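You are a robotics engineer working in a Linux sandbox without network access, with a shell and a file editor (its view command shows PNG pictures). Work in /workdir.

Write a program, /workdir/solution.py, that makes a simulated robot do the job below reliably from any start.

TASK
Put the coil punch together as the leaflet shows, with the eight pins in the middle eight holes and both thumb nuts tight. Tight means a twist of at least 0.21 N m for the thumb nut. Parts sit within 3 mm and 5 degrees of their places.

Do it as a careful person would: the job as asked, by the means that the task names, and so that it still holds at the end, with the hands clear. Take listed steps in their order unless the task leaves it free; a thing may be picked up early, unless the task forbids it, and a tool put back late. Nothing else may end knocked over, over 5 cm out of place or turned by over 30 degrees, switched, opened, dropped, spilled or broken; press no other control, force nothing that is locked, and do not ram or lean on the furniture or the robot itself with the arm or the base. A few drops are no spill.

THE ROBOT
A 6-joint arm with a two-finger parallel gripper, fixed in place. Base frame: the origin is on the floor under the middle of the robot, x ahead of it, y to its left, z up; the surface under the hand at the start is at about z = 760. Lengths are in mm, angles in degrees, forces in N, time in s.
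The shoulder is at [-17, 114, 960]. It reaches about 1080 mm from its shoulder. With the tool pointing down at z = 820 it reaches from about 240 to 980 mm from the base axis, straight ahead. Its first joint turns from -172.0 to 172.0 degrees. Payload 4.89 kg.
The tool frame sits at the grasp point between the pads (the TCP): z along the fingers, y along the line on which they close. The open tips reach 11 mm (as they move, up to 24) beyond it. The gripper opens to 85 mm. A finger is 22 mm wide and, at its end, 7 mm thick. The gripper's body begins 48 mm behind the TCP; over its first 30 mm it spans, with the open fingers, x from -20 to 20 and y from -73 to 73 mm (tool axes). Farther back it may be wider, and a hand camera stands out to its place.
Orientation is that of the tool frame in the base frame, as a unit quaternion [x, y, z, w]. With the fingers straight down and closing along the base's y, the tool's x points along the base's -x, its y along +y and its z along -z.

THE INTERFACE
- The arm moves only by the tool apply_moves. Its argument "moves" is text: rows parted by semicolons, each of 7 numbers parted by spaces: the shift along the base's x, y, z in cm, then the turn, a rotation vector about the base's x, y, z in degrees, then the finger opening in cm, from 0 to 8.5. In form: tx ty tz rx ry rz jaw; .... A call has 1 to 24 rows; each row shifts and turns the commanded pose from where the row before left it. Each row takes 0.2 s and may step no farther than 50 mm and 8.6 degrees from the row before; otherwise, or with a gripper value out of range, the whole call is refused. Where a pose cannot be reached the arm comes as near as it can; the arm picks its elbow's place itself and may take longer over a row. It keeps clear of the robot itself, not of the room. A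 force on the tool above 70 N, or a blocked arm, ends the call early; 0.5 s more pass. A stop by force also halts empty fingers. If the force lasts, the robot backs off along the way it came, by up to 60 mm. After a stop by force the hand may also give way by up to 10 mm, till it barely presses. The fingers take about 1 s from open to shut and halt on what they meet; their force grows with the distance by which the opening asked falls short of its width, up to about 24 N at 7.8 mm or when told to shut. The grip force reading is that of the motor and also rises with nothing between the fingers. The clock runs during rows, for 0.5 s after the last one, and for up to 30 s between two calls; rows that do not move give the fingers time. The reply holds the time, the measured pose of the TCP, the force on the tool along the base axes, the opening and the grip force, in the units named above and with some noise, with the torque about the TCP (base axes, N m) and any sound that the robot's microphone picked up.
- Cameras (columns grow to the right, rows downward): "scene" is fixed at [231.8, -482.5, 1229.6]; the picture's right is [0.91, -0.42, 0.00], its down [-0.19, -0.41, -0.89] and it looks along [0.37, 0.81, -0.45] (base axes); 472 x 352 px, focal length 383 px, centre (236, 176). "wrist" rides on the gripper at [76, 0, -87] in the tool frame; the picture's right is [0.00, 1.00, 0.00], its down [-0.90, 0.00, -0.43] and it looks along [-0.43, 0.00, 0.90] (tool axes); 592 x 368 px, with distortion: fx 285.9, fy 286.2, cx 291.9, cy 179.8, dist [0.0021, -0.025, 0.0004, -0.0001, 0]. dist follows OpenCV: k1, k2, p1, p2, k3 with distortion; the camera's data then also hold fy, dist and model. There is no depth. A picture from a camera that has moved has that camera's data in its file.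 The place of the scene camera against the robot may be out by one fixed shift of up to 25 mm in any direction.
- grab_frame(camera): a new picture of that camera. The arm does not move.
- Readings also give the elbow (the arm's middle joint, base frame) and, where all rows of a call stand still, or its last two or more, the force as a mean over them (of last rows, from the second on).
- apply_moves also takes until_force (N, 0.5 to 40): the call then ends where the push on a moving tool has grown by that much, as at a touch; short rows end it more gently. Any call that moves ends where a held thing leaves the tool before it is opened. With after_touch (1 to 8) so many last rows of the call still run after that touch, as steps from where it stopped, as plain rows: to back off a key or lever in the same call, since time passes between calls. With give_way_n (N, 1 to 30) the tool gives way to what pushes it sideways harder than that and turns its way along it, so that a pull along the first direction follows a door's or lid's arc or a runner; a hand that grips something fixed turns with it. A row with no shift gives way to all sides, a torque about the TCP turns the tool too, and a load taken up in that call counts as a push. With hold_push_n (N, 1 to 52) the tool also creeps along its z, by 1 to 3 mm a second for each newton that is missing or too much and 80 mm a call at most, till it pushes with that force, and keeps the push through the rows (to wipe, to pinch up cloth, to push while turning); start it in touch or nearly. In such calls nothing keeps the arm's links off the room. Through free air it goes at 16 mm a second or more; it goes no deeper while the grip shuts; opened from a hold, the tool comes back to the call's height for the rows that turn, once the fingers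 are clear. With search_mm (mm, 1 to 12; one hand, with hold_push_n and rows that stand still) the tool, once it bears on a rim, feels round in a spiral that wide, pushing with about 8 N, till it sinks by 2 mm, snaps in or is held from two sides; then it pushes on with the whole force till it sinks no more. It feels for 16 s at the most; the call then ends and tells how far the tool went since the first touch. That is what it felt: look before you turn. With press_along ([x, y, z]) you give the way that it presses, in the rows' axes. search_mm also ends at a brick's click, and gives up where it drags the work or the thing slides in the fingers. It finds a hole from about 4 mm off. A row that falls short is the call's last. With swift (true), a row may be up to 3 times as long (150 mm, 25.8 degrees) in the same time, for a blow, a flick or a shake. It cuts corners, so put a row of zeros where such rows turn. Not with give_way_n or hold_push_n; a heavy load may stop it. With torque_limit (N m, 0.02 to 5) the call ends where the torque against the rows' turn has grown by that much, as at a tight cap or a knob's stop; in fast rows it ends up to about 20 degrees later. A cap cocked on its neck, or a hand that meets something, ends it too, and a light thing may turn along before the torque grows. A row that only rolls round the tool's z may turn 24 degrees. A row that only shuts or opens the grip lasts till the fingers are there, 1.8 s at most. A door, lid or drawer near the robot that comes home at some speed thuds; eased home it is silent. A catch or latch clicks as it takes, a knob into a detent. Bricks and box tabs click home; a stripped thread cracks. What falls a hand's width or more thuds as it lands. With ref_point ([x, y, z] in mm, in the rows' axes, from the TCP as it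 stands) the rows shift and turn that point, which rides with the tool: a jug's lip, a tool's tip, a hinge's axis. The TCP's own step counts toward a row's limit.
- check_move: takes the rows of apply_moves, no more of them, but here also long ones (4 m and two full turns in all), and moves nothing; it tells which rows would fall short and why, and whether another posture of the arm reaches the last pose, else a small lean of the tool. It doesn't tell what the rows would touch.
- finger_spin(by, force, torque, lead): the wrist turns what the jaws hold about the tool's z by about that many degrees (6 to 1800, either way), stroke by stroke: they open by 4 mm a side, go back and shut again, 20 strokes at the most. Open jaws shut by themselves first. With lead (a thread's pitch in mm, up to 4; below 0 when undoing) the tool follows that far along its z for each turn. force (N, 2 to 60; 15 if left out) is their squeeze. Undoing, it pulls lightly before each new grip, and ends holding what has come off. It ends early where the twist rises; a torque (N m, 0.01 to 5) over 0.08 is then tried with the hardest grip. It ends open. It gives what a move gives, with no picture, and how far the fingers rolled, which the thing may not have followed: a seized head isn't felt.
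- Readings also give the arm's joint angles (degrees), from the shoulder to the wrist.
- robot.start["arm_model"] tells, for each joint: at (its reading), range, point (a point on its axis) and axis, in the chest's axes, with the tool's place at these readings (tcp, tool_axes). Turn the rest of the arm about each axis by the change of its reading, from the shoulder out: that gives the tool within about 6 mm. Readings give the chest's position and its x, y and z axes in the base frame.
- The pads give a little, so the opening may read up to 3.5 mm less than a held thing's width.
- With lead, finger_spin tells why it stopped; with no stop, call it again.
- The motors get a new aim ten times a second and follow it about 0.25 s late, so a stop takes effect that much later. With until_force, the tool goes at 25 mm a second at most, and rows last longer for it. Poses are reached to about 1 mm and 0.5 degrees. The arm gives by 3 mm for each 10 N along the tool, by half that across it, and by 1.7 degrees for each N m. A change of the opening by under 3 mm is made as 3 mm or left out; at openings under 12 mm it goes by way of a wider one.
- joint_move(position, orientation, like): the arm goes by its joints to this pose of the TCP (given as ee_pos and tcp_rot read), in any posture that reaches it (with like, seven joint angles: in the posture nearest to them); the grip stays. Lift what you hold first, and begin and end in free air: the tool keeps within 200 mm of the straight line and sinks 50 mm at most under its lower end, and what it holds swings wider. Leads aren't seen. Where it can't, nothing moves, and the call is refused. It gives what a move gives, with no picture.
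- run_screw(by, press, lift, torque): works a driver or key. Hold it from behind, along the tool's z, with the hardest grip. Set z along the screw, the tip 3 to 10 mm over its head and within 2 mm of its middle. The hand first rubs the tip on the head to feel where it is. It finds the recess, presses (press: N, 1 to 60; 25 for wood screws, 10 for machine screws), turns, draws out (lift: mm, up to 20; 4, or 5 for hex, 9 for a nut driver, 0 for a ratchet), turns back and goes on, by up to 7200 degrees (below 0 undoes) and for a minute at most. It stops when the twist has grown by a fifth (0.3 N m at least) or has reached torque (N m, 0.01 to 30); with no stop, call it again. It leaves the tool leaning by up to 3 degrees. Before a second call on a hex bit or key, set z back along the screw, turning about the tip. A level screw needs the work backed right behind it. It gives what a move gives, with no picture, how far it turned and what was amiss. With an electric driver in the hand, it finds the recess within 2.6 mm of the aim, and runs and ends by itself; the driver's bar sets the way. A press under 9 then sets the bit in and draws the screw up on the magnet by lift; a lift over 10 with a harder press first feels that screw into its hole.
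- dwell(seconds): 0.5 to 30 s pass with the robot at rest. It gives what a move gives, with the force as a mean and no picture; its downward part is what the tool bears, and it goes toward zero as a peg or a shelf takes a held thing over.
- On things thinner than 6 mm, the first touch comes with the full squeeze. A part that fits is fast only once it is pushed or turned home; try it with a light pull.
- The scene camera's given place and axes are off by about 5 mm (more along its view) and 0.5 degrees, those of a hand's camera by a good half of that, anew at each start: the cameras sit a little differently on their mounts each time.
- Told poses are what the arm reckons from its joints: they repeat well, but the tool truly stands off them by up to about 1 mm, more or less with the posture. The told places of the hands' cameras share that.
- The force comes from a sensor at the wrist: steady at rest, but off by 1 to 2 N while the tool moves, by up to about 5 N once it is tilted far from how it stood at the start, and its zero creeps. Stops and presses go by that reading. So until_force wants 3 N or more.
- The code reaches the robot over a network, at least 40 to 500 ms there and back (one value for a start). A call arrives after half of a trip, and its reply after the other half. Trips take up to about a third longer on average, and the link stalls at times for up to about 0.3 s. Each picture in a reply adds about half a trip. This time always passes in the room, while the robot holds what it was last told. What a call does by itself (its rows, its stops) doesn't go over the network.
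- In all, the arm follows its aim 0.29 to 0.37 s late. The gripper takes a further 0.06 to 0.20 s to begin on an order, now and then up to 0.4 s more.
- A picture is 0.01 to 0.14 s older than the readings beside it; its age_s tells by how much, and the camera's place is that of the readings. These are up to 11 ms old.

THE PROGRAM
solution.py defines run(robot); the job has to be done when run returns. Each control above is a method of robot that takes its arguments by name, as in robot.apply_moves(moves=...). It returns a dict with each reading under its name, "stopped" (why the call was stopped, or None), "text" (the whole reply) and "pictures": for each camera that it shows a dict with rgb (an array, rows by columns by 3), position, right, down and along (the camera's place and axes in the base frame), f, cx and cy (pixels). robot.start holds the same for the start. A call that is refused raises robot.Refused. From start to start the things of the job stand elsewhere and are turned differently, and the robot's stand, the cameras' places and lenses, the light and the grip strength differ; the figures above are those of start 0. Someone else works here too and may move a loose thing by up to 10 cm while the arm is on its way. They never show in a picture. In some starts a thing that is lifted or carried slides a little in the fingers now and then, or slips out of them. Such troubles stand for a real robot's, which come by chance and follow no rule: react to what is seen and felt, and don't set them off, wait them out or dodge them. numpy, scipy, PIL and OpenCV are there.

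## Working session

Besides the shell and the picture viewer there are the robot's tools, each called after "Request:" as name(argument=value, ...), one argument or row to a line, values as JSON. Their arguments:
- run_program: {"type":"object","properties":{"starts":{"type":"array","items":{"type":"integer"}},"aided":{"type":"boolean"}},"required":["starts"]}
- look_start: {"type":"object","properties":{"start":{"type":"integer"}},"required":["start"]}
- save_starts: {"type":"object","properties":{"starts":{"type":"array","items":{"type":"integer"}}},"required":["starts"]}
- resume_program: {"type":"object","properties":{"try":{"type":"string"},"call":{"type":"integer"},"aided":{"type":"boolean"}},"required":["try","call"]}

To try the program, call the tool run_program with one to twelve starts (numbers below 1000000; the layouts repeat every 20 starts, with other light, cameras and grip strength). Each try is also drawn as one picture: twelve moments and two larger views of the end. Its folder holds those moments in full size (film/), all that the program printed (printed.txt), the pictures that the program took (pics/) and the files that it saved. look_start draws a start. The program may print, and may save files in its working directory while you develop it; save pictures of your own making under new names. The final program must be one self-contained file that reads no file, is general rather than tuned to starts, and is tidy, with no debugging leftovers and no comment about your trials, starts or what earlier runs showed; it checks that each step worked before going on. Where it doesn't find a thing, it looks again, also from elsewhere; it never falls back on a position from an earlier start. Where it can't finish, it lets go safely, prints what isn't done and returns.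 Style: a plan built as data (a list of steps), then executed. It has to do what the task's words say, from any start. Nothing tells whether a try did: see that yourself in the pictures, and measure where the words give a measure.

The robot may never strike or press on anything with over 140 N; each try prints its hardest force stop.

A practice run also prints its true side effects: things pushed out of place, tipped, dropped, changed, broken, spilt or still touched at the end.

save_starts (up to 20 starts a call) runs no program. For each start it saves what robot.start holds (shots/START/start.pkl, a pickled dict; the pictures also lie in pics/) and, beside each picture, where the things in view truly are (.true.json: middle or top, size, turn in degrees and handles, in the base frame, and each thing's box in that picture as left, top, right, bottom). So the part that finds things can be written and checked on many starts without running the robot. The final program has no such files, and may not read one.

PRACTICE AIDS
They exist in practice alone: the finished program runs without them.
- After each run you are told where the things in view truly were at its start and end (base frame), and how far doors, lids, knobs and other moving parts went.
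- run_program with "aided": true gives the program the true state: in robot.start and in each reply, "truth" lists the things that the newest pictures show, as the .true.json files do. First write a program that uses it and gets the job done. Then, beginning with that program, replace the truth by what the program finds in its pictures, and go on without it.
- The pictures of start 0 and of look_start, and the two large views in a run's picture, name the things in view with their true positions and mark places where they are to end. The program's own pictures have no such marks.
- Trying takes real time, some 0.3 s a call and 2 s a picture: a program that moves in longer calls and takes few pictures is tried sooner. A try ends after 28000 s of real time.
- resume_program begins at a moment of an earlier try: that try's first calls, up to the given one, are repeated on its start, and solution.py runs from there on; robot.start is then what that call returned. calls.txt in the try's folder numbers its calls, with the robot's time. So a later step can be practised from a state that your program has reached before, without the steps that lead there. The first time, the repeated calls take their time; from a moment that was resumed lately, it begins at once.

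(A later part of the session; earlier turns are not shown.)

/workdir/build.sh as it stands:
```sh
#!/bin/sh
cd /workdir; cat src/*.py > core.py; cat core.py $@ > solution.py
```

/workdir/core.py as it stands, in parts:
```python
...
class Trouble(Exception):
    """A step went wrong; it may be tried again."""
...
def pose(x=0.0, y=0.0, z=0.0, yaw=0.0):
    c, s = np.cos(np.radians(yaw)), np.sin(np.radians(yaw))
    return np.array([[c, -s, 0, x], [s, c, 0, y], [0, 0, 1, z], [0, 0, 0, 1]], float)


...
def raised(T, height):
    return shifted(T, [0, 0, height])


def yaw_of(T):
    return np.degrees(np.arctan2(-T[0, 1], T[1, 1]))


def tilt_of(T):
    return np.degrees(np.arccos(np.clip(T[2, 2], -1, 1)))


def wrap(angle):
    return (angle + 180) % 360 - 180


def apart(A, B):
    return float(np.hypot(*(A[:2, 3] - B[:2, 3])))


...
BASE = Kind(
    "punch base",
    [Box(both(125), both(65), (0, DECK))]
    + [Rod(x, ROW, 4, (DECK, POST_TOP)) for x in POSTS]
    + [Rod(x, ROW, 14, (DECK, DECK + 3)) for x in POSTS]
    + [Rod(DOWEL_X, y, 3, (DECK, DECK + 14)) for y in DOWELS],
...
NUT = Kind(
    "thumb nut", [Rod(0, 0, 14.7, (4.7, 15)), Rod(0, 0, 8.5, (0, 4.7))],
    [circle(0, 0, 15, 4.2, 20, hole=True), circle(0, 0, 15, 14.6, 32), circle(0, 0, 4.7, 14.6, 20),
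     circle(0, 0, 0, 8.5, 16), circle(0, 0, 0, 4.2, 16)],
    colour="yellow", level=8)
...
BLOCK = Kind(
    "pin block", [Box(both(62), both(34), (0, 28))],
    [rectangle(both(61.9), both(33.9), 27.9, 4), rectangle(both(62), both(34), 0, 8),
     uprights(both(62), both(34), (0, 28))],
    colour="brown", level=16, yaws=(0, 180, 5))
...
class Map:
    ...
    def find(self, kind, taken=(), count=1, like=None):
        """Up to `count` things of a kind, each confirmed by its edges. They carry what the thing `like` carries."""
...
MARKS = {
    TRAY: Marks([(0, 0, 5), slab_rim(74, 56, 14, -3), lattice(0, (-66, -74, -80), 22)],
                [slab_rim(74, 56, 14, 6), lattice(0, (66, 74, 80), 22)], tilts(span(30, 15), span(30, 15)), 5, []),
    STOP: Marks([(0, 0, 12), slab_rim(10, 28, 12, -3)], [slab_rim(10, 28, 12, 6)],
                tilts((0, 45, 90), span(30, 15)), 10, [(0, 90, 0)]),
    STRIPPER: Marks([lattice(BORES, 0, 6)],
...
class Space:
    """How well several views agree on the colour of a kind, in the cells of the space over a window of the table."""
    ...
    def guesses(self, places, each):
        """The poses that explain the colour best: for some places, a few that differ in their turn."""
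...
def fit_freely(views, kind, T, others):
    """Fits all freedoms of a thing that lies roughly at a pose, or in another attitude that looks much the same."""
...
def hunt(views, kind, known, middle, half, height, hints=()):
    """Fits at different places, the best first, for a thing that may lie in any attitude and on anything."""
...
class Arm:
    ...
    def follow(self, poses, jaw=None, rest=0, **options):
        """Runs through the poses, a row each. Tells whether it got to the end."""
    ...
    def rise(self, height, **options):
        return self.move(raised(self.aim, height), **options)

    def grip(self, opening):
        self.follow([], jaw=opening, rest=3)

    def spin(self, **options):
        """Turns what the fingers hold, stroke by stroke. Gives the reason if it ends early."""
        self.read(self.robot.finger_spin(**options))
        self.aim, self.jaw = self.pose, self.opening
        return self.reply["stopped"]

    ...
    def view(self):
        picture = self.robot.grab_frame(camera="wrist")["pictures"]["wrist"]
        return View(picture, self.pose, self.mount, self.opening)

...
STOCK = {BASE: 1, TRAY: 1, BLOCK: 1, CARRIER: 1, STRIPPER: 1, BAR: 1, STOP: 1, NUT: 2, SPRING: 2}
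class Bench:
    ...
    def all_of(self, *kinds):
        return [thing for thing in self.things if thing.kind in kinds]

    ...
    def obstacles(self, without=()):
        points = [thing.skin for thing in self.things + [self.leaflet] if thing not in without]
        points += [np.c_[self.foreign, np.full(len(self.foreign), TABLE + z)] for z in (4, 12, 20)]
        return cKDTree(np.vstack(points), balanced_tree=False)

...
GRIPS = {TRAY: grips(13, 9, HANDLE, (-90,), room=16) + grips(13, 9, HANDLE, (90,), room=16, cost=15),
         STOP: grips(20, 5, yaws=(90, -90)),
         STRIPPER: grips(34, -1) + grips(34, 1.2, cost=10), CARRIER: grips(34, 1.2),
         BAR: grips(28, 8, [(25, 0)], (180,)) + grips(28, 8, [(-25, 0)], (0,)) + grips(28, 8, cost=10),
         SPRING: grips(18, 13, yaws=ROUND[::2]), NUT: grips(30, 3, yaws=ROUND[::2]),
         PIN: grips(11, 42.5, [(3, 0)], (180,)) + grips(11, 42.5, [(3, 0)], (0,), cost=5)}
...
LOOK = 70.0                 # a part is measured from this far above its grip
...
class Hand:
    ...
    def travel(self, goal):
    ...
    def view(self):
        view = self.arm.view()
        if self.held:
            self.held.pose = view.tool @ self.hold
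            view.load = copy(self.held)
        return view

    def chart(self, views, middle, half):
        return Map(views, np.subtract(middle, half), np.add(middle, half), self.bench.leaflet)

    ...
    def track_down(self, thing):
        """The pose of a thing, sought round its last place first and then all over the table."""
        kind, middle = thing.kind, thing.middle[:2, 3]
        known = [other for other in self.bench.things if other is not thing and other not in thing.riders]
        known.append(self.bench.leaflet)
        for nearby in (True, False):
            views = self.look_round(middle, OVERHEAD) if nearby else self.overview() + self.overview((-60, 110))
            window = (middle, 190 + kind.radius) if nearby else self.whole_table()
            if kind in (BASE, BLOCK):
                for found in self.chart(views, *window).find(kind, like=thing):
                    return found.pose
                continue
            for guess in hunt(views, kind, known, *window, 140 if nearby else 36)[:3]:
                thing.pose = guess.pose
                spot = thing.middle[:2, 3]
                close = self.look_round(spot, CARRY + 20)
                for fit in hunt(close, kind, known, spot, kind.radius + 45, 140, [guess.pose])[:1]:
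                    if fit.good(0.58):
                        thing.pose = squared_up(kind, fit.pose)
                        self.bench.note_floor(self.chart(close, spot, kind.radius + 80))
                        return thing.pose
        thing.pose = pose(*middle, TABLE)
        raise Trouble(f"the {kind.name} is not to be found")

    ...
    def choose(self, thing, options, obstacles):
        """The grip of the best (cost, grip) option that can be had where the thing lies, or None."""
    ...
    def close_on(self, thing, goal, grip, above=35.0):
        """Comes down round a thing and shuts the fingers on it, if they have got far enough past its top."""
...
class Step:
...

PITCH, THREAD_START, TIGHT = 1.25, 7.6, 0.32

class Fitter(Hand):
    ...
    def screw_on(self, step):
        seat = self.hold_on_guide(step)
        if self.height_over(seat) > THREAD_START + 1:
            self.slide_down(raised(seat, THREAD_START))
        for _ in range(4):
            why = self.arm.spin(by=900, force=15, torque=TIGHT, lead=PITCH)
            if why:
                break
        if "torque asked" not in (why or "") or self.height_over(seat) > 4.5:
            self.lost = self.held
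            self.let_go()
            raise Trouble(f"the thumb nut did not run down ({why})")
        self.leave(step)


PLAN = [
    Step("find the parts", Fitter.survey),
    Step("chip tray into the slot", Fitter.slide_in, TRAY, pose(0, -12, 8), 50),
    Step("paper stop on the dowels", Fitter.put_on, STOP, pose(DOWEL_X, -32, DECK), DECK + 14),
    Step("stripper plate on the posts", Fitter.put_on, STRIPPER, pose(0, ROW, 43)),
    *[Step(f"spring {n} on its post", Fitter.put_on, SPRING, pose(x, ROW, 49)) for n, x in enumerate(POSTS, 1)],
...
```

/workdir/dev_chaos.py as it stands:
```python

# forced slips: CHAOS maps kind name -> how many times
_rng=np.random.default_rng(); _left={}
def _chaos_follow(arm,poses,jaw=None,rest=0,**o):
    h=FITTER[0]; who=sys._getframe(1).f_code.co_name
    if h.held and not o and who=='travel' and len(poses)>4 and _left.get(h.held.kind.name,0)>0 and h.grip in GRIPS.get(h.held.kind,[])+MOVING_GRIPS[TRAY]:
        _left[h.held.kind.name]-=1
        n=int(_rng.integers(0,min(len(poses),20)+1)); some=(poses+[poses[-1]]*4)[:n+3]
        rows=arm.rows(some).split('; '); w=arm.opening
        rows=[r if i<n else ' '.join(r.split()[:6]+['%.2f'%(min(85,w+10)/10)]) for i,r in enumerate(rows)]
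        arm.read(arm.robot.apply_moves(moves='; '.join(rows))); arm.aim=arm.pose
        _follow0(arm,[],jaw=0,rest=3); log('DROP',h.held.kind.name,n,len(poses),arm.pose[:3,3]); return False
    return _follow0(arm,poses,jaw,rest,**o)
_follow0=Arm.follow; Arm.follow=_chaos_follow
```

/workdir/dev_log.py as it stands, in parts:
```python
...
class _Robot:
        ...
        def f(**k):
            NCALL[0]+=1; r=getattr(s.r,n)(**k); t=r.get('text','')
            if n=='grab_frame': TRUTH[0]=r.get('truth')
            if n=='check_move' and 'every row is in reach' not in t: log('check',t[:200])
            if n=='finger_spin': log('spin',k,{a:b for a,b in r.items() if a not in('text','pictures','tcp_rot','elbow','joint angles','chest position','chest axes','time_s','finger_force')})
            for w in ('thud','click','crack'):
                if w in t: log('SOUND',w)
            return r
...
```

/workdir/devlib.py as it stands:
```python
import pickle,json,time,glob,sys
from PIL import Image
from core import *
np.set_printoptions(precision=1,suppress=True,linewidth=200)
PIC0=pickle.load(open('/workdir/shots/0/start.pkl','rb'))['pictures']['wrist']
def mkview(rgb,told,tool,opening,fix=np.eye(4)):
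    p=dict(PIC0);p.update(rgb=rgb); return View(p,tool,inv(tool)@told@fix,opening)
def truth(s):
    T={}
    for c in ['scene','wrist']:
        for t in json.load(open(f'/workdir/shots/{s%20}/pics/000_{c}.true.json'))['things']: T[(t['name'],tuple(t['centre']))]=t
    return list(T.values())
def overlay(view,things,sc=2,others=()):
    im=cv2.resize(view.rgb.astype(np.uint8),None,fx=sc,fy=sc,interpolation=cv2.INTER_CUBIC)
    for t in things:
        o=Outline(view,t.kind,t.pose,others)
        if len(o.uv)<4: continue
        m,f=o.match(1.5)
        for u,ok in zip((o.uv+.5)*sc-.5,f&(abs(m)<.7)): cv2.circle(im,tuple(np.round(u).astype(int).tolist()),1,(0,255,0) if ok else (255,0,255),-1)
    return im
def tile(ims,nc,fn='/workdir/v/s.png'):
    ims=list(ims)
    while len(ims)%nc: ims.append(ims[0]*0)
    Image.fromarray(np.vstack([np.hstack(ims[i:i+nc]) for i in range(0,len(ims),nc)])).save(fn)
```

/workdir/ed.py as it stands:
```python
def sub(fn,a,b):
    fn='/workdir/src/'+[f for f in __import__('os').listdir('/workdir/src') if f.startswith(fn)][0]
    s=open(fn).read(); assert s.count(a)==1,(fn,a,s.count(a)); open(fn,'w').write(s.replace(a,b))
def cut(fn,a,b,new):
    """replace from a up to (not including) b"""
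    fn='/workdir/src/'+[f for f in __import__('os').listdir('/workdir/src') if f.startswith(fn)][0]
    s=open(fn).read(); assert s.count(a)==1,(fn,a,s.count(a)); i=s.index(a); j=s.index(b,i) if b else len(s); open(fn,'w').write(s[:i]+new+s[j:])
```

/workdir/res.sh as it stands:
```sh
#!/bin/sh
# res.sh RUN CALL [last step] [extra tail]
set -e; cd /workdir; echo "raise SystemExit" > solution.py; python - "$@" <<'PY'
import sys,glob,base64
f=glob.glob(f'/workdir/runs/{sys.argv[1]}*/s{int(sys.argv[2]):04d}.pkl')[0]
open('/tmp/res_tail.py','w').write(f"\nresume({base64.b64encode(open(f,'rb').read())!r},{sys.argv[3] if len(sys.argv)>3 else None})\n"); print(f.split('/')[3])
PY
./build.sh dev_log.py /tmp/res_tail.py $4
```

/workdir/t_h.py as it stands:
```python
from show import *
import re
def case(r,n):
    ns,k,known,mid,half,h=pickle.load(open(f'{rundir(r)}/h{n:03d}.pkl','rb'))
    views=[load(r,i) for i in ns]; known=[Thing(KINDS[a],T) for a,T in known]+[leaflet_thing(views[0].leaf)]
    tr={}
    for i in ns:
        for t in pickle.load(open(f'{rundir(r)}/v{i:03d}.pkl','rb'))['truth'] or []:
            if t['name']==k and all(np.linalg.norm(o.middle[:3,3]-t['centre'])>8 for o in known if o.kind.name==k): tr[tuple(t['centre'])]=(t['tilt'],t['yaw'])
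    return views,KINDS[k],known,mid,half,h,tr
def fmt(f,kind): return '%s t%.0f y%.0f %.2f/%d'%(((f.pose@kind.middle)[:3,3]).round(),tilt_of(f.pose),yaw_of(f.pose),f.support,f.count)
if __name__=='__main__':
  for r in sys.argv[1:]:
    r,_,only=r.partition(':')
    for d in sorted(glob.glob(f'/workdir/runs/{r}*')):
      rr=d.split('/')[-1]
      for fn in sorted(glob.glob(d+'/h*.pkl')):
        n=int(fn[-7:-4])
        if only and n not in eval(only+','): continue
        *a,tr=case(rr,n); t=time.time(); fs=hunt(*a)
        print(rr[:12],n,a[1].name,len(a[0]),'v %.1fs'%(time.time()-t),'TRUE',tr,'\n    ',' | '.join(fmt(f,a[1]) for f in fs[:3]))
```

View /workdir/runs/045_start63/film.png

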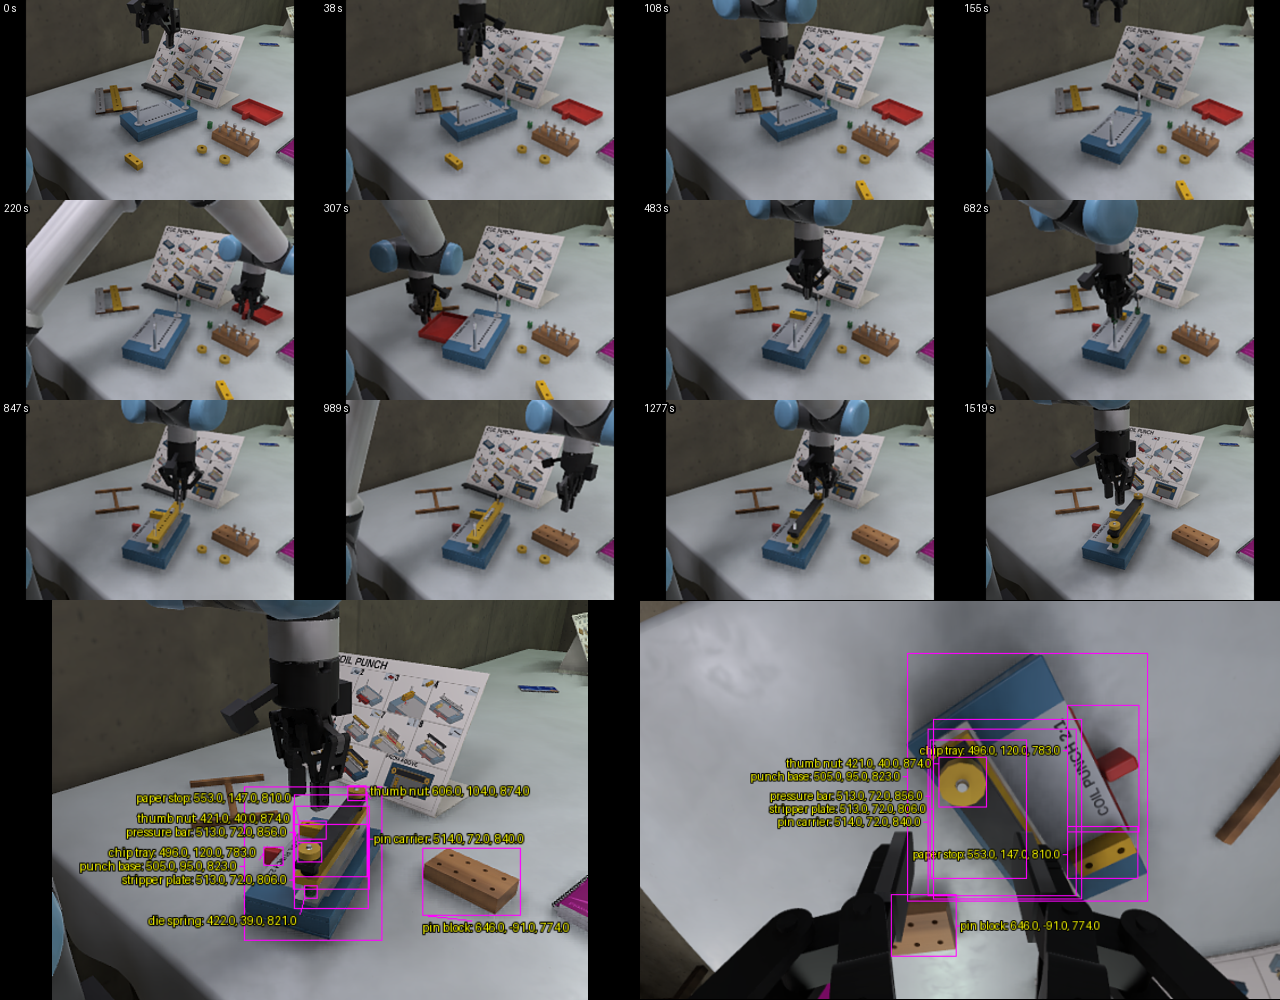

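```bash
cd /workdir && ./lg 045_start64 | grep spin | cut -c1-330; grep -h spin runs/045_start*/log.txt | sed "s/.*'stopped': //" | cut -c1-120 | sort | uniq -c; cat > dev_x.py <<'EOF'
def probe(f,step):
    for nut in f.bench.all_of(NUT):
        g=f.choose(nut,[(0,g) for g in GRIPS[NUT]],f.bench.obstacles(without=f.bench.things))
        f.travel(raised(nut.pose@g.tool,LOOK)); f.arm.grip(g.opening); f.close_on(nut,nut.pose@g.tool,g)
        f.arm.follow([],rest=4); t0=f.arm.torque[2]; y0=yaw_of(f.arm.pose); out=[]
        for i in range(14):
            f.arm.follow([f.arm.aim@pose(yaw=0.8)],rest=3); out.append('%.1f:%.2f'%(wrap(yaw_of(f.arm.pose)-y0),f.arm.torque[2]-t0))
            if abs(f.arm.torque[2]-t0)>0.4: break
        print(' '.join(out)); f.arm.grip(g.opening); f.arm.rise(LOOK)
PLAN[:]=[Step('probe',probe)]
EOF
ls runs/045_start64/s0*.pkl | tail -1; ./res.sh 045_start64 622 None dev_x.py
```

```text
[582] spin {'by': 900, 'force': 15, 'torque': 0.32, 'lead': 1.25} {'stopped': None, 'ee_pos': [782.5, 396.2, 898.7], 'wrist_force': [-0.2, 0.5, 0.3], 'mean force': [-0.11, 0.5, -0.1], 'wrist_torque': 
[583] spin {'by': 900, 'force': 15, 'torque': 0.32, 'lead': 1.25} {'stopped': None, 'ee_pos': [782.8, 396.2, 896.5], 'wrist_force': [-0.2, 0.3, 0.5], 'mean force': [-0.53, 0.34, 0.13], 'wrist_torque':
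[584] spin {'by': 900, 'force': 15, 'torque': 0.32, 'lead': 1.25} {'stopped': 'the twist at the wrist rose to the torque asked for', 'ee_pos': [782.8, 396.4, 895.5], 'wrist_force': [-0.7, 0.4, 0.1], '
[616] spin {'by': 900, 'force': 15, 'torque': 0.32, 'lead': 1.25} {'stopped': None, 'ee_pos': [767.9, 201.2, 897.7], 'wrist_force': [0.0, 0.1, 0.5], 'mean force': [-0.05, 0.34, 0.25], 'wrist_torque': 
[617] spin {'by': 900, 'force': 15, 'torque': 0.32, 'lead': 1.25} {'stopped': None, 'ee_pos': [767.5, 201.3, 893.4], 'wrist_force': [0.1, 0.4, 0.2], 'mean force': [0.09, 0.27, 0.21], 'wrist_torque': [
[618] spin {'by': 900, 'force': 15, 'torque': 0.32, 'lead': 1.25} {'stopped': 'the twist at the wrist rose to the torque asked for', 'ee_pos': [768.0, 201.5, 891.4], 'wrist_force': [0.0, 0.4, 0.6], 'm
      1 'the twist at the wrist rose to the torque asked for', 'ee_pos': [410.9, 209.5, 891.6], 'wrist_force': [0.4, 0.1, 0.1], 
      1 'the twist at the wrist rose to the torque asked for', 'ee_pos': [420.6, 39.5, 895.9], 'wrist_force': [0.9, -0.4, -0.4],
      1 'the twist at the wrist rose to the torque asked for', 'ee_pos': [455.7, 361.9, 897.3], 'wrist_force': [0.3, -0.1, -0.9]
      1 'the twist at the wrist rose to the torque asked for', 'ee_pos': [460.7, -193.3, 895.2], 'wrist_force': [-1.0, -0.1, -0.
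      1 'the twist at the wrist rose to the torque asked for', 'ee_pos': [559.6, 172.1, 896.8], 'wrist_force': [-0.6, 0.7, 0.2],
      1 'the twist at the wrist rose to the torque asked for', 'ee_pos': [590.7, 289.0, 891.9], 'wrist_force': [0.4, 0.7, 0.2], 
      1 'the twist at the wrist rose to the torque asked for', 'ee_pos': [606.7, 103.1, 897.0], 'wrist_force': [1.0, -0.1, -0.4]
      1 'the twist at the wrist rose to the torque asked for', 'ee_pos': [613.1, 244.9, 897.1], 'wrist_force': [0.0, -0.1, -1.1]
      1 'the twist at the wrist rose to the torque asked for', 'ee_pos': [652.7, -234.1, 891.8], 'wrist_force': [-0.3, -0.6, 0.2
      1 'the twist at the wrist rose to the torque asked for', 'ee_pos': [751.1, 215.0, 896.2], 'wrist_force': [-0.8, 0.9, 0.9],
      1 'the twist at the wrist rose to the torque asked for', 'ee_pos': [762.4, 116.8, 895.2], 'wrist_force': [0.6, -0.8, 0.4],
      1 'the twist at the wrist rose to the torque asked for', 'ee_pos': [765.2, 312.6, 891.7], 'wrist_force': [-0.1, -1.0, 0.8]
      1 'the twist at the wrist rose to the torque asked for', 'ee_pos': [768.0, 201.5, 891.4], 'wrist_force': [0.0, 0.4, 0.6], 
      1 'the twist at the wrist rose to the torque asked for', 'ee_pos': [778.1, 14.4, 895.3], 'wrist_force': [-0.4, -0.8, 0.3],
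      1 'the twist at the wrist rose to the torque asked for', 'ee_pos': [782.8, 396.4, 895.5], 'wrist_force': [-0.7, 0.4, 0.1],
      1 'the twist at the wrist rose to the torque asked for', 'ee_pos': [794.4, 210.0, 893.1], 'wrist_force': [-0.5, -1.1, 0.5]
      1 None, 'ee_pos': [410.7, 209.2, 896.4], 'wrist_force': [0.4, 0.5, -0.1], 'mean force': [0.25, 0.33, 0.01], 'wrist_torque'
      1 None, 'ee_pos': [411.1, 209.4, 892.8], 'wrist_force': [0.6, 0.6, 0.0], 'mean force': [0.25, 0.27, 0.13], 'wrist_torque':
      1 None, 'ee_pos': [420.6, 39.7, 896.6], 'wrist_force': [0.5, -0.7, 0.0], 'mean force': [0.43, -0.57, -0.08], 'wrist_torque
      1 None, 'ee_pos': [420.8, 39.5, 899.6], 'wrist_force': [0.7, -0.1, 0.0], 'mean force': [0.84, -0.2, -0.17], 'wrist_torque'
      1 None, 'ee_pos': [455.9, 362.3, 900.3], 'wrist_force': [-0.6, -0.5, -0.6], 'mean force': [-0.32, -0.34, -0.72], 'wrist_to
      1 None, 'ee_pos': [456.1, 362.3, 897.8], 'wrist_force': [-0.1, -0.2, -0.5], 'mean force': [-0.25, -0.03, -0.68], 'wrist_to
      1 None, 'ee_pos': [460.4, -192.7, 898.4], 'wrist_force': [-0.7, -0.7, -0.3], 'mean force': [-0.59, -0.46, -0.09], 'wrist_t
      1 None, 'ee_pos': [460.8, -193.4, 896.2], 'wrist_force': [-0.5, -0.8, -0.1], 'mean force': [-0.5, -1.05, 0.09], 'wrist_tor
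      1 None, 'ee_pos': [559.4, 172.2, 897.0], 'wrist_force': [-0.3, 1.3, 0.2], 'mean force': [-0.24, 1.31, 0.12], 'wrist_torque
      1 None, 'ee_pos': [559.4, 172.4, 898.8], 'wrist_force': [-0.5, 1.2, 0.4], 'mean force': [-0.44, 1.35, 0.27], 'wrist_torque
      1 None, 'ee_pos': [590.3, 289.1, 898.0], 'wrist_force': [0.7, 0.4, 0.5], 'mean force': [0.33, 0.63, 0.44], 'wrist_torque':
      1 None, 'ee_pos': [590.5, 288.9, 893.8], 'wrist_force': [0.4, 0.2, 0.7], 'mean force': [0.31, 0.44, 0.21], 'wrist_torque':
      1 None, 'ee_pos': [605.4, 102.9, 899.4], 'wrist_force': [0.8, 0.1, -0.2], 'mean force': [1.19, 0.31, -0.07], 'wrist_torque
      1 None, 'ee_pos': [606.3, 103.4, 897.7], 'wrist_force': [0.6, 0.1, 0.0], 'mean force': [0.69, -0.02, -0.01], 'wrist_torque
      1 None, 'ee_pos': [612.1, 244.5, 897.5], 'wrist_force': [0.5, -0.2, -1.4], 'mean force': [0.32, -0.32, -1.28], 'wrist_torq
      1 None, 'ee_pos': [612.5, 245.1, 899.0], 'wrist_force': [-0.2, 0.3, -1.2], 'mean force': [0.1, 0.33, -0.98], 'wrist_torque
      1 None, 'ee_pos': [653.0, -233.9, 894.9], 'wrist_force': [-1.1, -0.7, -0.2], 'mean force': [-1.01, -0.79, -0.4], 'wrist_to
      1 None, 'ee_pos': [653.1, -234.4, 897.7], 'wrist_force': [-0.6, -0.8, 0.4], 'mean force': [-0.55, -0.66, 0.05], 'wrist_tor
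      1 None, 'ee_pos': [750.6, 215.0, 899.0], 'wrist_force': [-1.4, 0.5, 0.7], 'mean force': [-1.26, 0.52, 0.49], 'wrist_torque
      1 None, 'ee_pos': [751.0, 215.1, 896.6], 'wrist_force': [-1.3, 0.8, 0.2], 'mean force': [-1.25, 0.66, 0.25], 'wrist_torque
      1 None, 'ee_pos': [762.2, 116.8, 898.0], 'wrist_force': [0.3, -0.3, -0.1], 'mean force': [0.28, -0.57, -0.19], 'wrist_torq
      1 None, 'ee_pos': [762.4, 116.8, 895.8], 'wrist_force': [0.7, -0.6, 0.4], 'mean force': [0.59, -0.85, 0.48], 'wrist_torque
      1 None, 'ee_pos': [765.0, 312.5, 893.1], 'wrist_force': [0.2, -1.0, 0.4], 'mean force': [0.14, -0.85, 0.4], 'wrist_torque'
      1 None, 'ee_pos': [765.3, 312.5, 896.8], 'wrist_force': [0.2, -1.2, 0.6], 'mean force': [0.4, -1.09, 0.55], 'wrist_torque'
      1 None, 'ee_pos': [767.5, 201.3, 893.4], 'wrist_force': [0.1, 0.4, 0.2], 'mean force': [0.09, 0.27, 0.21], 'wrist_torque':
      1 None, 'ee_pos': [767.9, 201.2, 897.7], 'wrist_force': [0.0, 0.1, 0.5], 'mean force': [-0.05, 0.34, 0.25], 'wrist_torque'
      1 None, 'ee_pos': [777.7, 14.6, 895.7], 'wrist_force': [-0.6, -0.9, 0.3], 'mean force': [-0.51, -1.09, 0.36], 'wrist_torqu
      1 None, 'ee_pos': [777.8, 14.3, 898.7], 'wrist_force': [-0.8, -1.0, 0.1], 'mean force': [-0.71, -1.09, 0.29], 'wrist_torqu
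      1 None, 'ee_pos': [782.5, 396.2, 898.7], 'wrist_force': [-0.2, 0.5, 0.3], 'mean force': [-0.11, 0.5, -0.1], 'wrist_torque'
      1 None, 'ee_pos': [782.8, 396.2, 896.5], 'wrist_force': [-0.2, 0.3, 0.5], 'mean force': [-0.53, 0.34, 0.13], 'wrist_torque
      1 None, 'ee_pos': [794.9, 209.8, 897.2], 'wrist_force': [0.0, -0.2, 0.3], 'mean force': [-0.04, -0.44, 0.26], 'wrist_torqu
      1 None, 'ee_pos': [795.0, 210.0, 895.0], 'wrist_force': [-0.1, -1.0, 0.4], 'mean force': [-0.43, -0.93, 0.3], 'wrist_torqu
runs/045_start64/s0622.pkl
045_start64
```

```bash
cd /workdir && OMP_NUM_THREADS=1 python show.py 045_start79 0.7 3 None 30 31 32 && cat > t_x.py <<'EOF'
from t_h import *
*a,tr=case('045_start79',30); views,kind,known,mid,half,h=a
sp=Space(*a); print((sp.value>0.55).sum())
for T in sp.guesses(5,4):
    others=[t for t in known if apart(t.pose,T)<t.kind.radius+kind.radius+80]
    f=fit_freely(views,kind,T,others); print(T[:3,3].round(),round(tilt_of(T)),round(yaw_of(T)),'->',fmt(f,kind))
EOF
OMP_NUM_THREADS=1 python t_x.py
```

```text
119603
[441. 461. 758.] 0 -155 -> [440. 460. 771.] t2 y-156 0.71/711
[441. 461. 758.] 0 25 -> [440. 460. 771.] t2 y24 0.60/704
[446. 443. 777.] 30 -155 -> [441. 453. 786.] t16 y-160 0.36/706
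[444. 457. 776.] 15 -150 -> [443. 458. 778.] t9 y-152 0.45/712
[442. 459. 783.] 30 -155 -> [440. 451. 788.] t37 y-151 0.40/676
[445. 458. 783.] 30 -160 -> [439. 458. 779.] t19 y-159 0.40/712
[425. 452. 783.] 30 -155 -> [436. 456. 786.] t13 y-156 0.40/713
[435. 462. 783.] 30 20 -> [444. 461. 791.] t23 y22 0.30/704
[432. 467. 777.] 30 -145 -> [438. 458. 780.] t15 y-154 0.46/670
[436. 461. 795.] 33 25 -> [432. 461. 798.] t33 y22 0.25/664
[426. 483. 777.] 30 25 -> [431. 471. 784.] t36 y29 0.25/706
[434. 471. 777.] 30 -155 -> [437. 458. 781.] t11 y-155 0.40/688
[419. 471. 770.] 0 115 -> [415. 468. 772.] t9 y114 0.26/709
[414. 473. 783.] 30 115 -> [420. 465. 785.] t28 y114 0.23/694
[438. 468. 777.] 30 -160 -> [443. 457. 781.] t24 y-156 0.40/687
[440. 463. 777.] 30 30 -> [439. 466. 781.] t19 y27 0.32/680
[438. 465. 776.] 15 20 -> [442. 462. 778.] t11 y24 0.47/705
[438. 468. 777.] 30 20 -> [438. 456. 782.] t19 y26 0.39/693
```

Request:
resume_program(
  try="045_start64",
  call=622,
)

```text
start 64: the program ran to its end; ended at 1631 s after 52 calls; force stops 0; side effects: none; picture: runs/046_start64/film.png
truly, at the start (base frame, mm): punch base middle [750.0, 301.0, 823.0], turned -94.0 degrees; chip tray middle [990.0, 11.0, 775.0], turned 83.0 degrees; paper stop middle [634.0, 178.0, 770.0], turned 16.0 degrees; stripper plate middle [625.0, 607.0, 777.0], turned -85.0 degrees; pin carrier middle [690.0, 612.0, 780.0], turned -85.0 degrees; pressure bar middle [755.0, 617.0, 784.0], turned -85.0 degrees; punch pin middle [741.0, 119.0, 790.0], turned -112.0 degrees; punch pin middle [730.0, 91.0, 790.0], turned -112.0 degrees; punch pin middle [719.0, 63.0, 790.0], turned -112.0 degrees; punch pin middle [708.0, 35.0, 790.0], turned -112.0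 degrees; punch pin middle [775.0, 106.0, 790.0], turned -112.0 degrees; punch pin middle [764.0, 78.0, 790.0], turned -112.0 degrees; punch pin middle [753.0, 50.0, 790.0], turned -112.0 degrees; punch pin middle [741.0, 22.0, 790.0], turned -112.0 degrees; die spring middle [494.0, 102.0, 772.0], turned 171.0 degrees; die spring middle [561.0, 145.0, 772.0], turned 132.0 degrees
truly, at the end (base frame, mm): punch base middle [750.0, 301.0, 823.0], turned -94.0 degrees; chip tray middle [724.0, 303.0, 783.0], turned -94.0 degrees; paper stop middle [723.0, 366.0, 810.0], turned 86.0 degrees; stripper plate middle [775.0, 298.0, 806.0], turned -95.0 degrees; pin carrier middle [776.0, 299.0, 840.0], turned -94.0 degrees; pressure bar middle [775.0, 299.0, 856.0], turned -94.0 degrees; die spring middle [767.0, 201.0, 821.0], turned -165.0 degrees; die spring middle [783.0, 397.0, 821.0], turned 158.0 degrees; thumb nut middle [783.0, 397.0, 874.0], turned -74.0 degrees; thumb nut middle [768.0, 201.0, 874.0], turned -174.0 degrees; leaflet middle [1015.0, 417.0, 893.0], turned -97.0 degrees; bar rest middle [690.0, 612.0, 767.0], turned -85.0 degrees; pin block middle [741.0, 70.0, 774.0], turned -112.0 degrees
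-0.3:0.06 -1.1:0.05 -2.1:0.05 -2.9:0.12 -3.8:0.14 -4.7:0.02 -5.2:0.13 -6.2:0.08 -7.0:0.02 -8.0:-0.09 -8.6:-0.07 -9.5:-0.10 -10.2:-0.04 -11.1:-0.11
-0.6:0.11 -1.4:0.15 -2.0:0.14 -3.2:0.29 -3.9:0.13 -4.5:0.09 -5.4:0.25 -6.1:0.14 -6.9:0.08 -7.8:0.01 -8.6:0.13 -9.3:0.07 -10.0:0.03 -10.8:0.03
The coil punch is put together.
```

```bash
cd /workdir && cat > dev_x.py <<'EOF'
def probe(f,step):
    def yaws():
        f.arm.view(); return [(t['centre'][2],t['yaw']) for t in TRUTH[0] if t['name']=='thumb nut' and np.hypot(*(np.array(t['centre'][:2])-nut.pose[:2,3]))<20]
    for nut in f.bench.all_of(NUT):
        g=f.choose(nut,[(0,g) for g in GRIPS[NUT]],f.bench.obstacles(without=f.bench.things))
        f.travel(raised(nut.pose@g.tool,LOOK)); f.arm.grip(g.opening); print('before',yaws()); f.close_on(nut,nut.pose@g.tool,g); print('shut',yaws())
        for tq in (0.12,0.21,0.26,0.32,0.32,0.4,0.5):
            why=f.arm.spin(by=60,force=15,torque=tq,lead=PITCH); r=f.arm.reply
            print(tq,(why or '')[-30:],yaws(),{k:v for k,v in r.items() if 'roll' in k or 'turn' in k or 'twist' in k},[w for w in ('crack','click') if w in r['text']])
        if nut is f.bench.all_of(NUT)[0]: print(r['text'][:900])
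        f.arm.grip(g.opening); f.arm.rise(LOOK)
PLAN[:]=[Step('probe',probe)]
EOF
./res.sh 045_start64 622 None dev_x.py
```

```text
045_start64
```

Request:
resume_program(
  try="045_start64",
  call=622,
  aided=true,
)

```text
start 64: the program ran to its end; ended at 1769 s after 53 calls; force stops 0; side effects: none; picture: runs/047_start64/film.png
truly, at the start (base frame, mm): punch base middle [750.0, 301.0, 823.0], turned -94.0 degrees; chip tray middle [990.0, 11.0, 775.0], turned 83.0 degrees; paper stop middle [634.0, 178.0, 770.0], turned 16.0 degrees; stripper plate middle [625.0, 607.0, 777.0], turned -85.0 degrees; pin carrier middle [690.0, 612.0, 780.0], turned -85.0 degrees; pressure bar middle [755.0, 617.0, 784.0], turned -85.0 degrees; punch pin middle [741.0, 119.0, 790.0], turned -112.0 degrees; punch pin middle [730.0, 91.0, 790.0], turned -112.0 degrees; punch pin middle [719.0, 63.0, 790.0], turned -112.0 degrees; punch pin middle [708.0, 35.0, 790.0], turned -112.0 degrees; punch pin middle [775.0, 106.0, 790.0], turned -112.0 degrees; punch pin middle [764.0, 78.0, 790.0], turned -112.0 degrees; punch pin middle [753.0, 50.0, 790.0], turned -112.0 degrees; punch pin middle [741.0, 22.0, 790.0], turned -112.0 degrees; die spring middle [494.0, 102.0, 772.0], turned 171.0 degrees; die spring middle [561.0, 145.0, 772.0], turned 132.0 degrees
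truly, at the end (base frame, mm): punch base middle [750.0, 301.0, 823.0], turned -94.0 degrees; chip tray middle [724.0, 303.0, 783.0], turned -94.0 degrees; paper stop middle [723.0, 366.0, 810.0], turned 86.0 degrees; stripper plate middle [775.0, 298.0, 806.0], turned -95.0 degrees; pin carrier middle [776.0, 299.0, 840.0], turned -94.0 degrees; pressure bar middle [775.0, 299.0, 856.0], turned -94.0 degrees; die spring middle [767.0, 201.0, 821.0], turned -165.0 degrees; die spring middle [783.0, 397.0, 821.0], turned 158.0 degrees; thumb nut middle [783.0, 397.0, 874.0], turned -79.0 degrees; thumb nut middle [768.0, 201.0, 874.0], turned 176.0 degrees; leaflet middle [1015.0, 417.0, 893.0], turned -97.0 degrees; bar rest middle [690.0, 612.0, 767.0], turned -85.0 degrees; pin block middle [741.0, 70.0, 774.0], turned -112.0 degrees
before [(874.0, -174.0)]
shut [(874.0, -174.0)]
0.12 t rose to the torque asked for [(874.0, -174.0)] {'fingers rolled': 0.0} []
0.21 t rose to the torque asked for [(874.0, -173.0)] {'fingers rolled': 0.0} []
0.26 t rose to the torque asked for [(874.0, -177.0)] {'fingers rolled': 20.0} []
0.32 t rose to the torque asked for [(874.0, -180.0)] {'fingers rolled': 0.0} []
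0.32 t rose to the torque asked for [(874.0, 177.0)] {'fingers rolled': 0.0} []
0.4 t rose to the torque asked for [(874.0, 176.0)] {'fingers rolled': 0.0} []
0.5 t rose to the torque asked for [(874.0, 176.0)] {'fingers rolled': 0.0} []
time_s: 1649.1
ee_pos: [767.7, 201.3, 893.7]
tcp_rot: [0.241, 0.97, 0.0, 0.001]
wrist_force: [-0.2, 0.3, 0.0]
mean force: [-0.09, 0.2, 0.02]
wrist_torque: [-0.03, -0.05, 0.02]
width: 42.0
finger_force: 0.0
joint angles: [5.4, 38.4, 0.0, 75.3, 113.8, 90.1, 33.3]
elbow: [322.0, 32.2, 1293.0]
chest position: [0.1, -0.0, 960.1]
chest axes: [[1.0, 0.0, 0.0], [0.0, 1.0, 0.0], [0.0, 0.0, 1.0]]
fingers rolled: 0.0
strokes: 2
stopped: the twist at the wrist rose to the torque asked for
before [(874.0, -71.0)]
shut [(874.0, -71.0)]
0.12 t rose to the torque asked for [(874.0, -71.0)] {'fingers rolled': 0.0} []
0.21 t rose to the torque asked for [(874.0, -71.0)] {'fingers rolled': 0.0} []
0.26 t rose to the torque asked for [(874.0, -71.0)] {'fingers rolled': 0.0} []
0.32 t rose to the torque asked for [(874.0, -71.0)] {'fingers rolled': 0.0} []
0.32 t rose to the torque asked for [(874.0, -74.0)] {'fingers rolled': 27.0} []
0.4 t rose to the torque asked for [(874.0, -78.0)] {'fingers rolled': 0.0} []
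0.5 t rose to the torque asked for [(874.0, -79.0)] {'fingers rolled': 0.0} []
The coil punch is put together.
```

```bash
cd /workdir && sed -i 's/for tq in (0.12,0.21,0.26,0.32,0.32,0.4,0.5)/for tq in (0.4,0.4,0.4,0.6,0.8,1.1,1.5)/; /r\[.text.\]\[:900\]/d' dev_x.py && ./res.sh 045_start64 622 None dev_x.py
```

```text
045_start64
```

Request:
resume_program(
  try="045_start64",
  call=622,
  aided=true,
)

```text
start 64: the program ran to its end; ended at 1769 s after 54 calls; force stops 0; side effects: none; picture: runs/048_start64/film.png
truly, at the start (base frame, mm): punch base middle [750.0, 301.0, 823.0], turned -94.0 degrees; chip tray middle [990.0, 11.0, 775.0], turned 83.0 degrees; paper stop middle [634.0, 178.0, 770.0], turned 16.0 degrees; stripper plate middle [625.0, 607.0, 777.0], turned -85.0 degrees; pin carrier middle [690.0, 612.0, 780.0], turned -85.0 degrees; pressure bar middle [755.0, 617.0, 784.0], turned -85.0 degrees; punch pin middle [741.0, 119.0, 790.0], turned -112.0 degrees; punch pin middle [730.0, 91.0, 790.0], turned -112.0 degrees; punch pin middle [719.0, 63.0, 790.0], turned -112.0 degrees; punch pin middle [708.0, 35.0, 790.0], turned -112.0 degrees; punch pin middle [775.0, 106.0, 790.0], turned -112.0 degrees; punch pin middle [764.0, 78.0, 790.0], turned -112.0 degrees; punch pin middle [753.0, 50.0, 790.0], turned -112.0 degrees; punch pin middle [741.0, 22.0, 790.0], turned -112.0 degrees; die spring middle [494.0, 102.0, 772.0], turned 171.0 degrees; die spring middle [561.0, 145.0, 772.0], turned 132.0 degrees
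truly, at the end (base frame, mm): punch base middle [750.0, 301.0, 823.0], turned -94.0 degrees; chip tray middle [724.0, 303.0, 783.0], turned -94.0 degrees; paper stop middle [723.0, 366.0, 810.0], turned 86.0 degrees; stripper plate middle [775.0, 298.0, 806.0], turned -95.0 degrees; pin carrier middle [776.0, 299.0, 840.0], turned -94.0 degrees; pressure bar middle [775.0, 299.0, 856.0], turned -94.0 degrees; die spring middle [767.0, 201.0, 821.0], turned -165.0 degrees; die spring middle [783.0, 397.0, 821.0], turned 158.0 degrees; thumb nut middle [783.0, 397.0, 874.0], turned -82.0 degrees; thumb nut middle [768.0, 201.0, 874.0], turned 174.0 degrees; leaflet middle [1015.0, 417.0, 893.0], turned -97.0 degrees; bar rest middle [690.0, 612.0, 767.0], turned -85.0 degrees; pin block middle [741.0, 70.0, 774.0], turned -112.0 degrees
before [(874.0, -174.0)]
shut [(874.0, -174.0)]
0.4 t rose to the torque asked for [(874.0, -179.0)] {'fingers rolled': 20.0} []
0.4 t rose to the torque asked for [(874.0, 177.0)] {'fingers rolled': 0.0} []
0.4 t rose to the torque asked for [(874.0, 176.0)] {'fingers rolled': 0.0} []
0.6  [(874.0, 175.0)] {'fingers rolled': 60.0} []
0.8  [(874.0, 174.0)] {'fingers rolled': 60.0} []
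1.1  [(874.0, 174.0)] {'fingers rolled': 60.0} []
1.5  [(874.0, 174.0)] {'fingers rolled': 60.0} []
before [(874.0, -71.0)]
shut [(874.0, -71.0)]
0.4  [(874.0, -75.0)] {'fingers rolled': 60.0} []
0.4 t rose to the torque asked for [(874.0, -79.0)] {'fingers rolled': 0.0} []
0.4 t rose to the torque asked for [(874.0, -79.0)] {'fingers rolled': 0.0} []
0.6 t rose to the torque asked for [(874.0, -80.0)] {'fingers rolled': 0.0} []
0.8  [(874.0, -81.0)] {'fingers rolled': 60.0} []
1.1  [(874.0, -81.0)] {'fingers rolled': 60.0} []
1.5  [(874.0, -82.0)] {'fingers rolled': 60.0} []
The coil punch is put together.
```

```bash
cd /workdir && python - <<'EOF'
from ed import *
sub('h','PITCH, THREAD_START, TIGHT = 1.25, 7.6, 0.32','''PITCH, THREAD_START = 1.25, 7.6
TIGHT, SNUG = 0.28, 0.42        # N m: the twist that has to be felt, and the one that is tried for after it''')
sub('h','''            raise Trouble(f"the thumb nut did not run down ({why})")
''','''            raise Trouble(f"the thumb nut did not run down ({why})")
        for _ in range(2):
            self.arm.spin(by=40, force=15, torque=SNUG, lead=PITCH)
''')
sub('g','''            if kind in (BASE, BLOCK):
                for found in self.chart(views, *window).find(kind, like=thing):
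                    return found.pose
                continue
            for guess in hunt(views, kind, known, *window, 140 if nearby else 36)[:3]:
''','''            found = self.chart(views, *window).find(kind, known, like=thing) if kind in STOCK else []
            upright = [other.pose for other in found]
            if upright and kind not in MARKS:
                return upright[0]
            for guess in hunt(views, kind, known, *window, 140 if nearby else 36, upright)[:3] if kind in MARKS else ():
''')
EOF
echo "_left.update({'thumb nut':5})" > dev_x.py; ./res.sh 045_start72 $(./lg 045_start72 | grep '== 16' | head -1 | sed 's/^.\([0-9]*\).*/\1/') None "dev_chaos.py dev_x.py"; ./lg 045_start72 | grep '== 1[56]';  ./lg 045_start67 | grep '== 1[56]'
```

```text
045_start72
[513] == 15 pressure bar on the posts t=891 cpu=55
[544] == 16 thumb nut 1 tight t=972 cpu=56
[571] == 15 pressure bar on the posts t=1034 cpu=64
[606] == 16 thumb nut 1 tight t=1091 cpu=65
```

Request:
resume_program(
  try="045_start72",
  call=544,
  aided=true,
)

```text
start 72: the program ran to its end; ended at 1561 s after 212 calls; force stops 0; side effects: none; picture: runs/049_start72/film.png
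truly, at the start (base frame, mm): punch base middle [761.0, 114.0, 823.0], turned -95.0 degrees; chip tray middle [860.0, -147.0, 775.0], turned -6.0 degrees; paper stop middle [623.0, 78.0, 770.0], turned 27.0 degrees; stripper plate middle [648.0, 440.0, 777.0], turned -87.0 degrees; pin carrier middle [713.0, 443.0, 780.0], turned -87.0 degrees; pressure bar middle [498.0, 402.0, 770.0], turned 63.0 degrees; punch pin middle [668.0, -58.0, 790.0], turned -91.0 degrees; punch pin middle [667.0, -88.0, 790.0], turned -91.0 degrees; punch pin middle [666.0, -118.0, 790.0], turned -91.0 degrees; punch pin middle [666.0, -148.0, 790.0], turned -91.0 degrees; punch pin middle [704.0, -59.0, 790.0], turned -91.0 degrees; punch pin middle [703.0, -89.0, 790.0], turned -91.0 degrees; punch pin middle [702.0, -119.0, 790.0], turned -91.0 degrees; punch pin middle [702.0, -149.0, 790.0], turned -91.0 degrees; die spring middle [622.0, -216.0, 772.0], turned -14.0 degrees; die spring middle [583.0, 195.0, 772.0], turned 76.0 degrees
truly, at the end (base frame, mm): punch base middle [761.0, 114.0, 823.0], turned -95.0 degrees; chip tray middle [735.0, 116.0, 783.0], turned -95.0 degrees; paper stop middle [735.0, 179.0, 810.0], turned 85.0 degrees; stripper plate middle [786.0, 112.0, 806.0], turned -95.0 degrees; pin carrier middle [787.0, 112.0, 840.0], turned -95.0 degrees; pressure bar middle [786.0, 112.0, 856.0], turned 85.0 degrees; die spring middle [778.0, 14.0, 821.0], turned 52.0 degrees; thumb nut middle [762.0, 139.0, 813.0], turned -117.0 degrees; thumb nut middle [472.0, -180.0, 767.0], turned -74.0 degrees; leaflet middle [989.0, 214.0, 893.0], turned -86.0 degrees; bar rest middle [713.0, 443.0, 767.0], turned -87.0 degrees; pin block middle [685.0, -103.0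, 774.0], turned -91.0 degrees
thumb nut 1 tight: the thumb nut has slipped out of the fingers
thumb nut 1 tight: the thumb nut has slipped out of the fingers
thumb nut 1 tight: there is no grip for the thumb nut
thumb nut 1 tight: there is no grip for the thumb nut
thumb nut 1 tight: there is no grip for the thumb nut
thumb nut 1 tight: there is no grip for the thumb nut
thumb nut 1 tight: there is no grip for the thumb nut
thumb nut 1 tight: there is no grip for the thumb nut
thumb nut 1 tight: there is no grip for the thumb nut
Not done: thumb nut 1 tight; thumb nut 2 tight
```

```bash
cd /workdir && ./lg 049_start72 | grep -v 'settle\|move' | cut -c1-170 | head -24; n=$(ls runs/049_start72/v*.pkl | tail -1 | sed 's/.*v0*\([0-9]*\).pkl/\1/'); OMP_NUM_THREADS=1 python show.py 049_start72 1.2 3 "(130,460,40,300)" $((n-2)) $((n-1)) $n
```

```text
[544] == 16 thumb nut 1 tight t=972 cpu=1
[548] fit measure thumb nut [0] d [-0.14 -0.43 -0.12 0. -0. 0.] at [568.7 -92.6 759.9] -140.0 sup 0.92/63
[548] take thumb nut w 30 tilt 0 tool tilt 0
[556] SOUND thud
[557] DROP thumb nut 8 12 [762.2 133.6 938.2]
[557] TROUBLE the thumb nut has slipped out of the fingers
[568] HUNT thumb nut [1, 2, 3] [711. 74. 808.] t2 y-60 0.76/189
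[578] HUNT thumb nut [4, 5, 6] [711. 74. 807.] t1 y90 0.87/189
[578] == 16 thumb nut 1 tight t=1034 cpu=14
[582] fit measure thumb nut [7] d [0.32 -0.06 0.1 0. -0. -0.] at [710.2 73.4 800.1] -114.78 sup 0.94/63
[582] take thumb nut w 30 tilt 0 tool tilt 0
[599] fit weigh_up thumb nut [8] d [0.22 0.07 0.14 -0.07 0.09 -0.] at [762.1 135.7 909.6] -94.93 sup 0.84/49
[599] fit measure punch base [8] d [0.34 -0.42 -0.13 -0. 0. -0.02] at [760.5 114.4 759.6] -95.17 sup 0.97/88
[602] DROP thumb nut 0 5 [798.7 192.3 937.3]
[602] TROUBLE the thumb nut has slipped out of the fingers
[613] HUNT thumb nut [9, 10, 11] [764. 139. 813.] t45 y179 0.73/156
[623] HUNT thumb nut [12, 13, 14] [762. 139. 812.] t153 y-91 0.76/144
[623] == 16 thumb nut 1 tight t=1118 cpu=31
[623] TROUBLE there is no grip for the thumb nut
[635] HUNT thumb nut [15, 16, 17] [764. 139. 808.] t19 y180 0.71/152
[645] HUNT thumb nut [18, 19, 20] [762. 139. 812.] t152 y-25 0.72/147
[645] == 16 thumb nut 1 tight t=1192 cpu=69
[645] TROUBLE there is no grip for the thumb nut
[657] HUNT thumb nut [21, 22, 23] [762. 139. 813.] t151 y179 0.71/167
```

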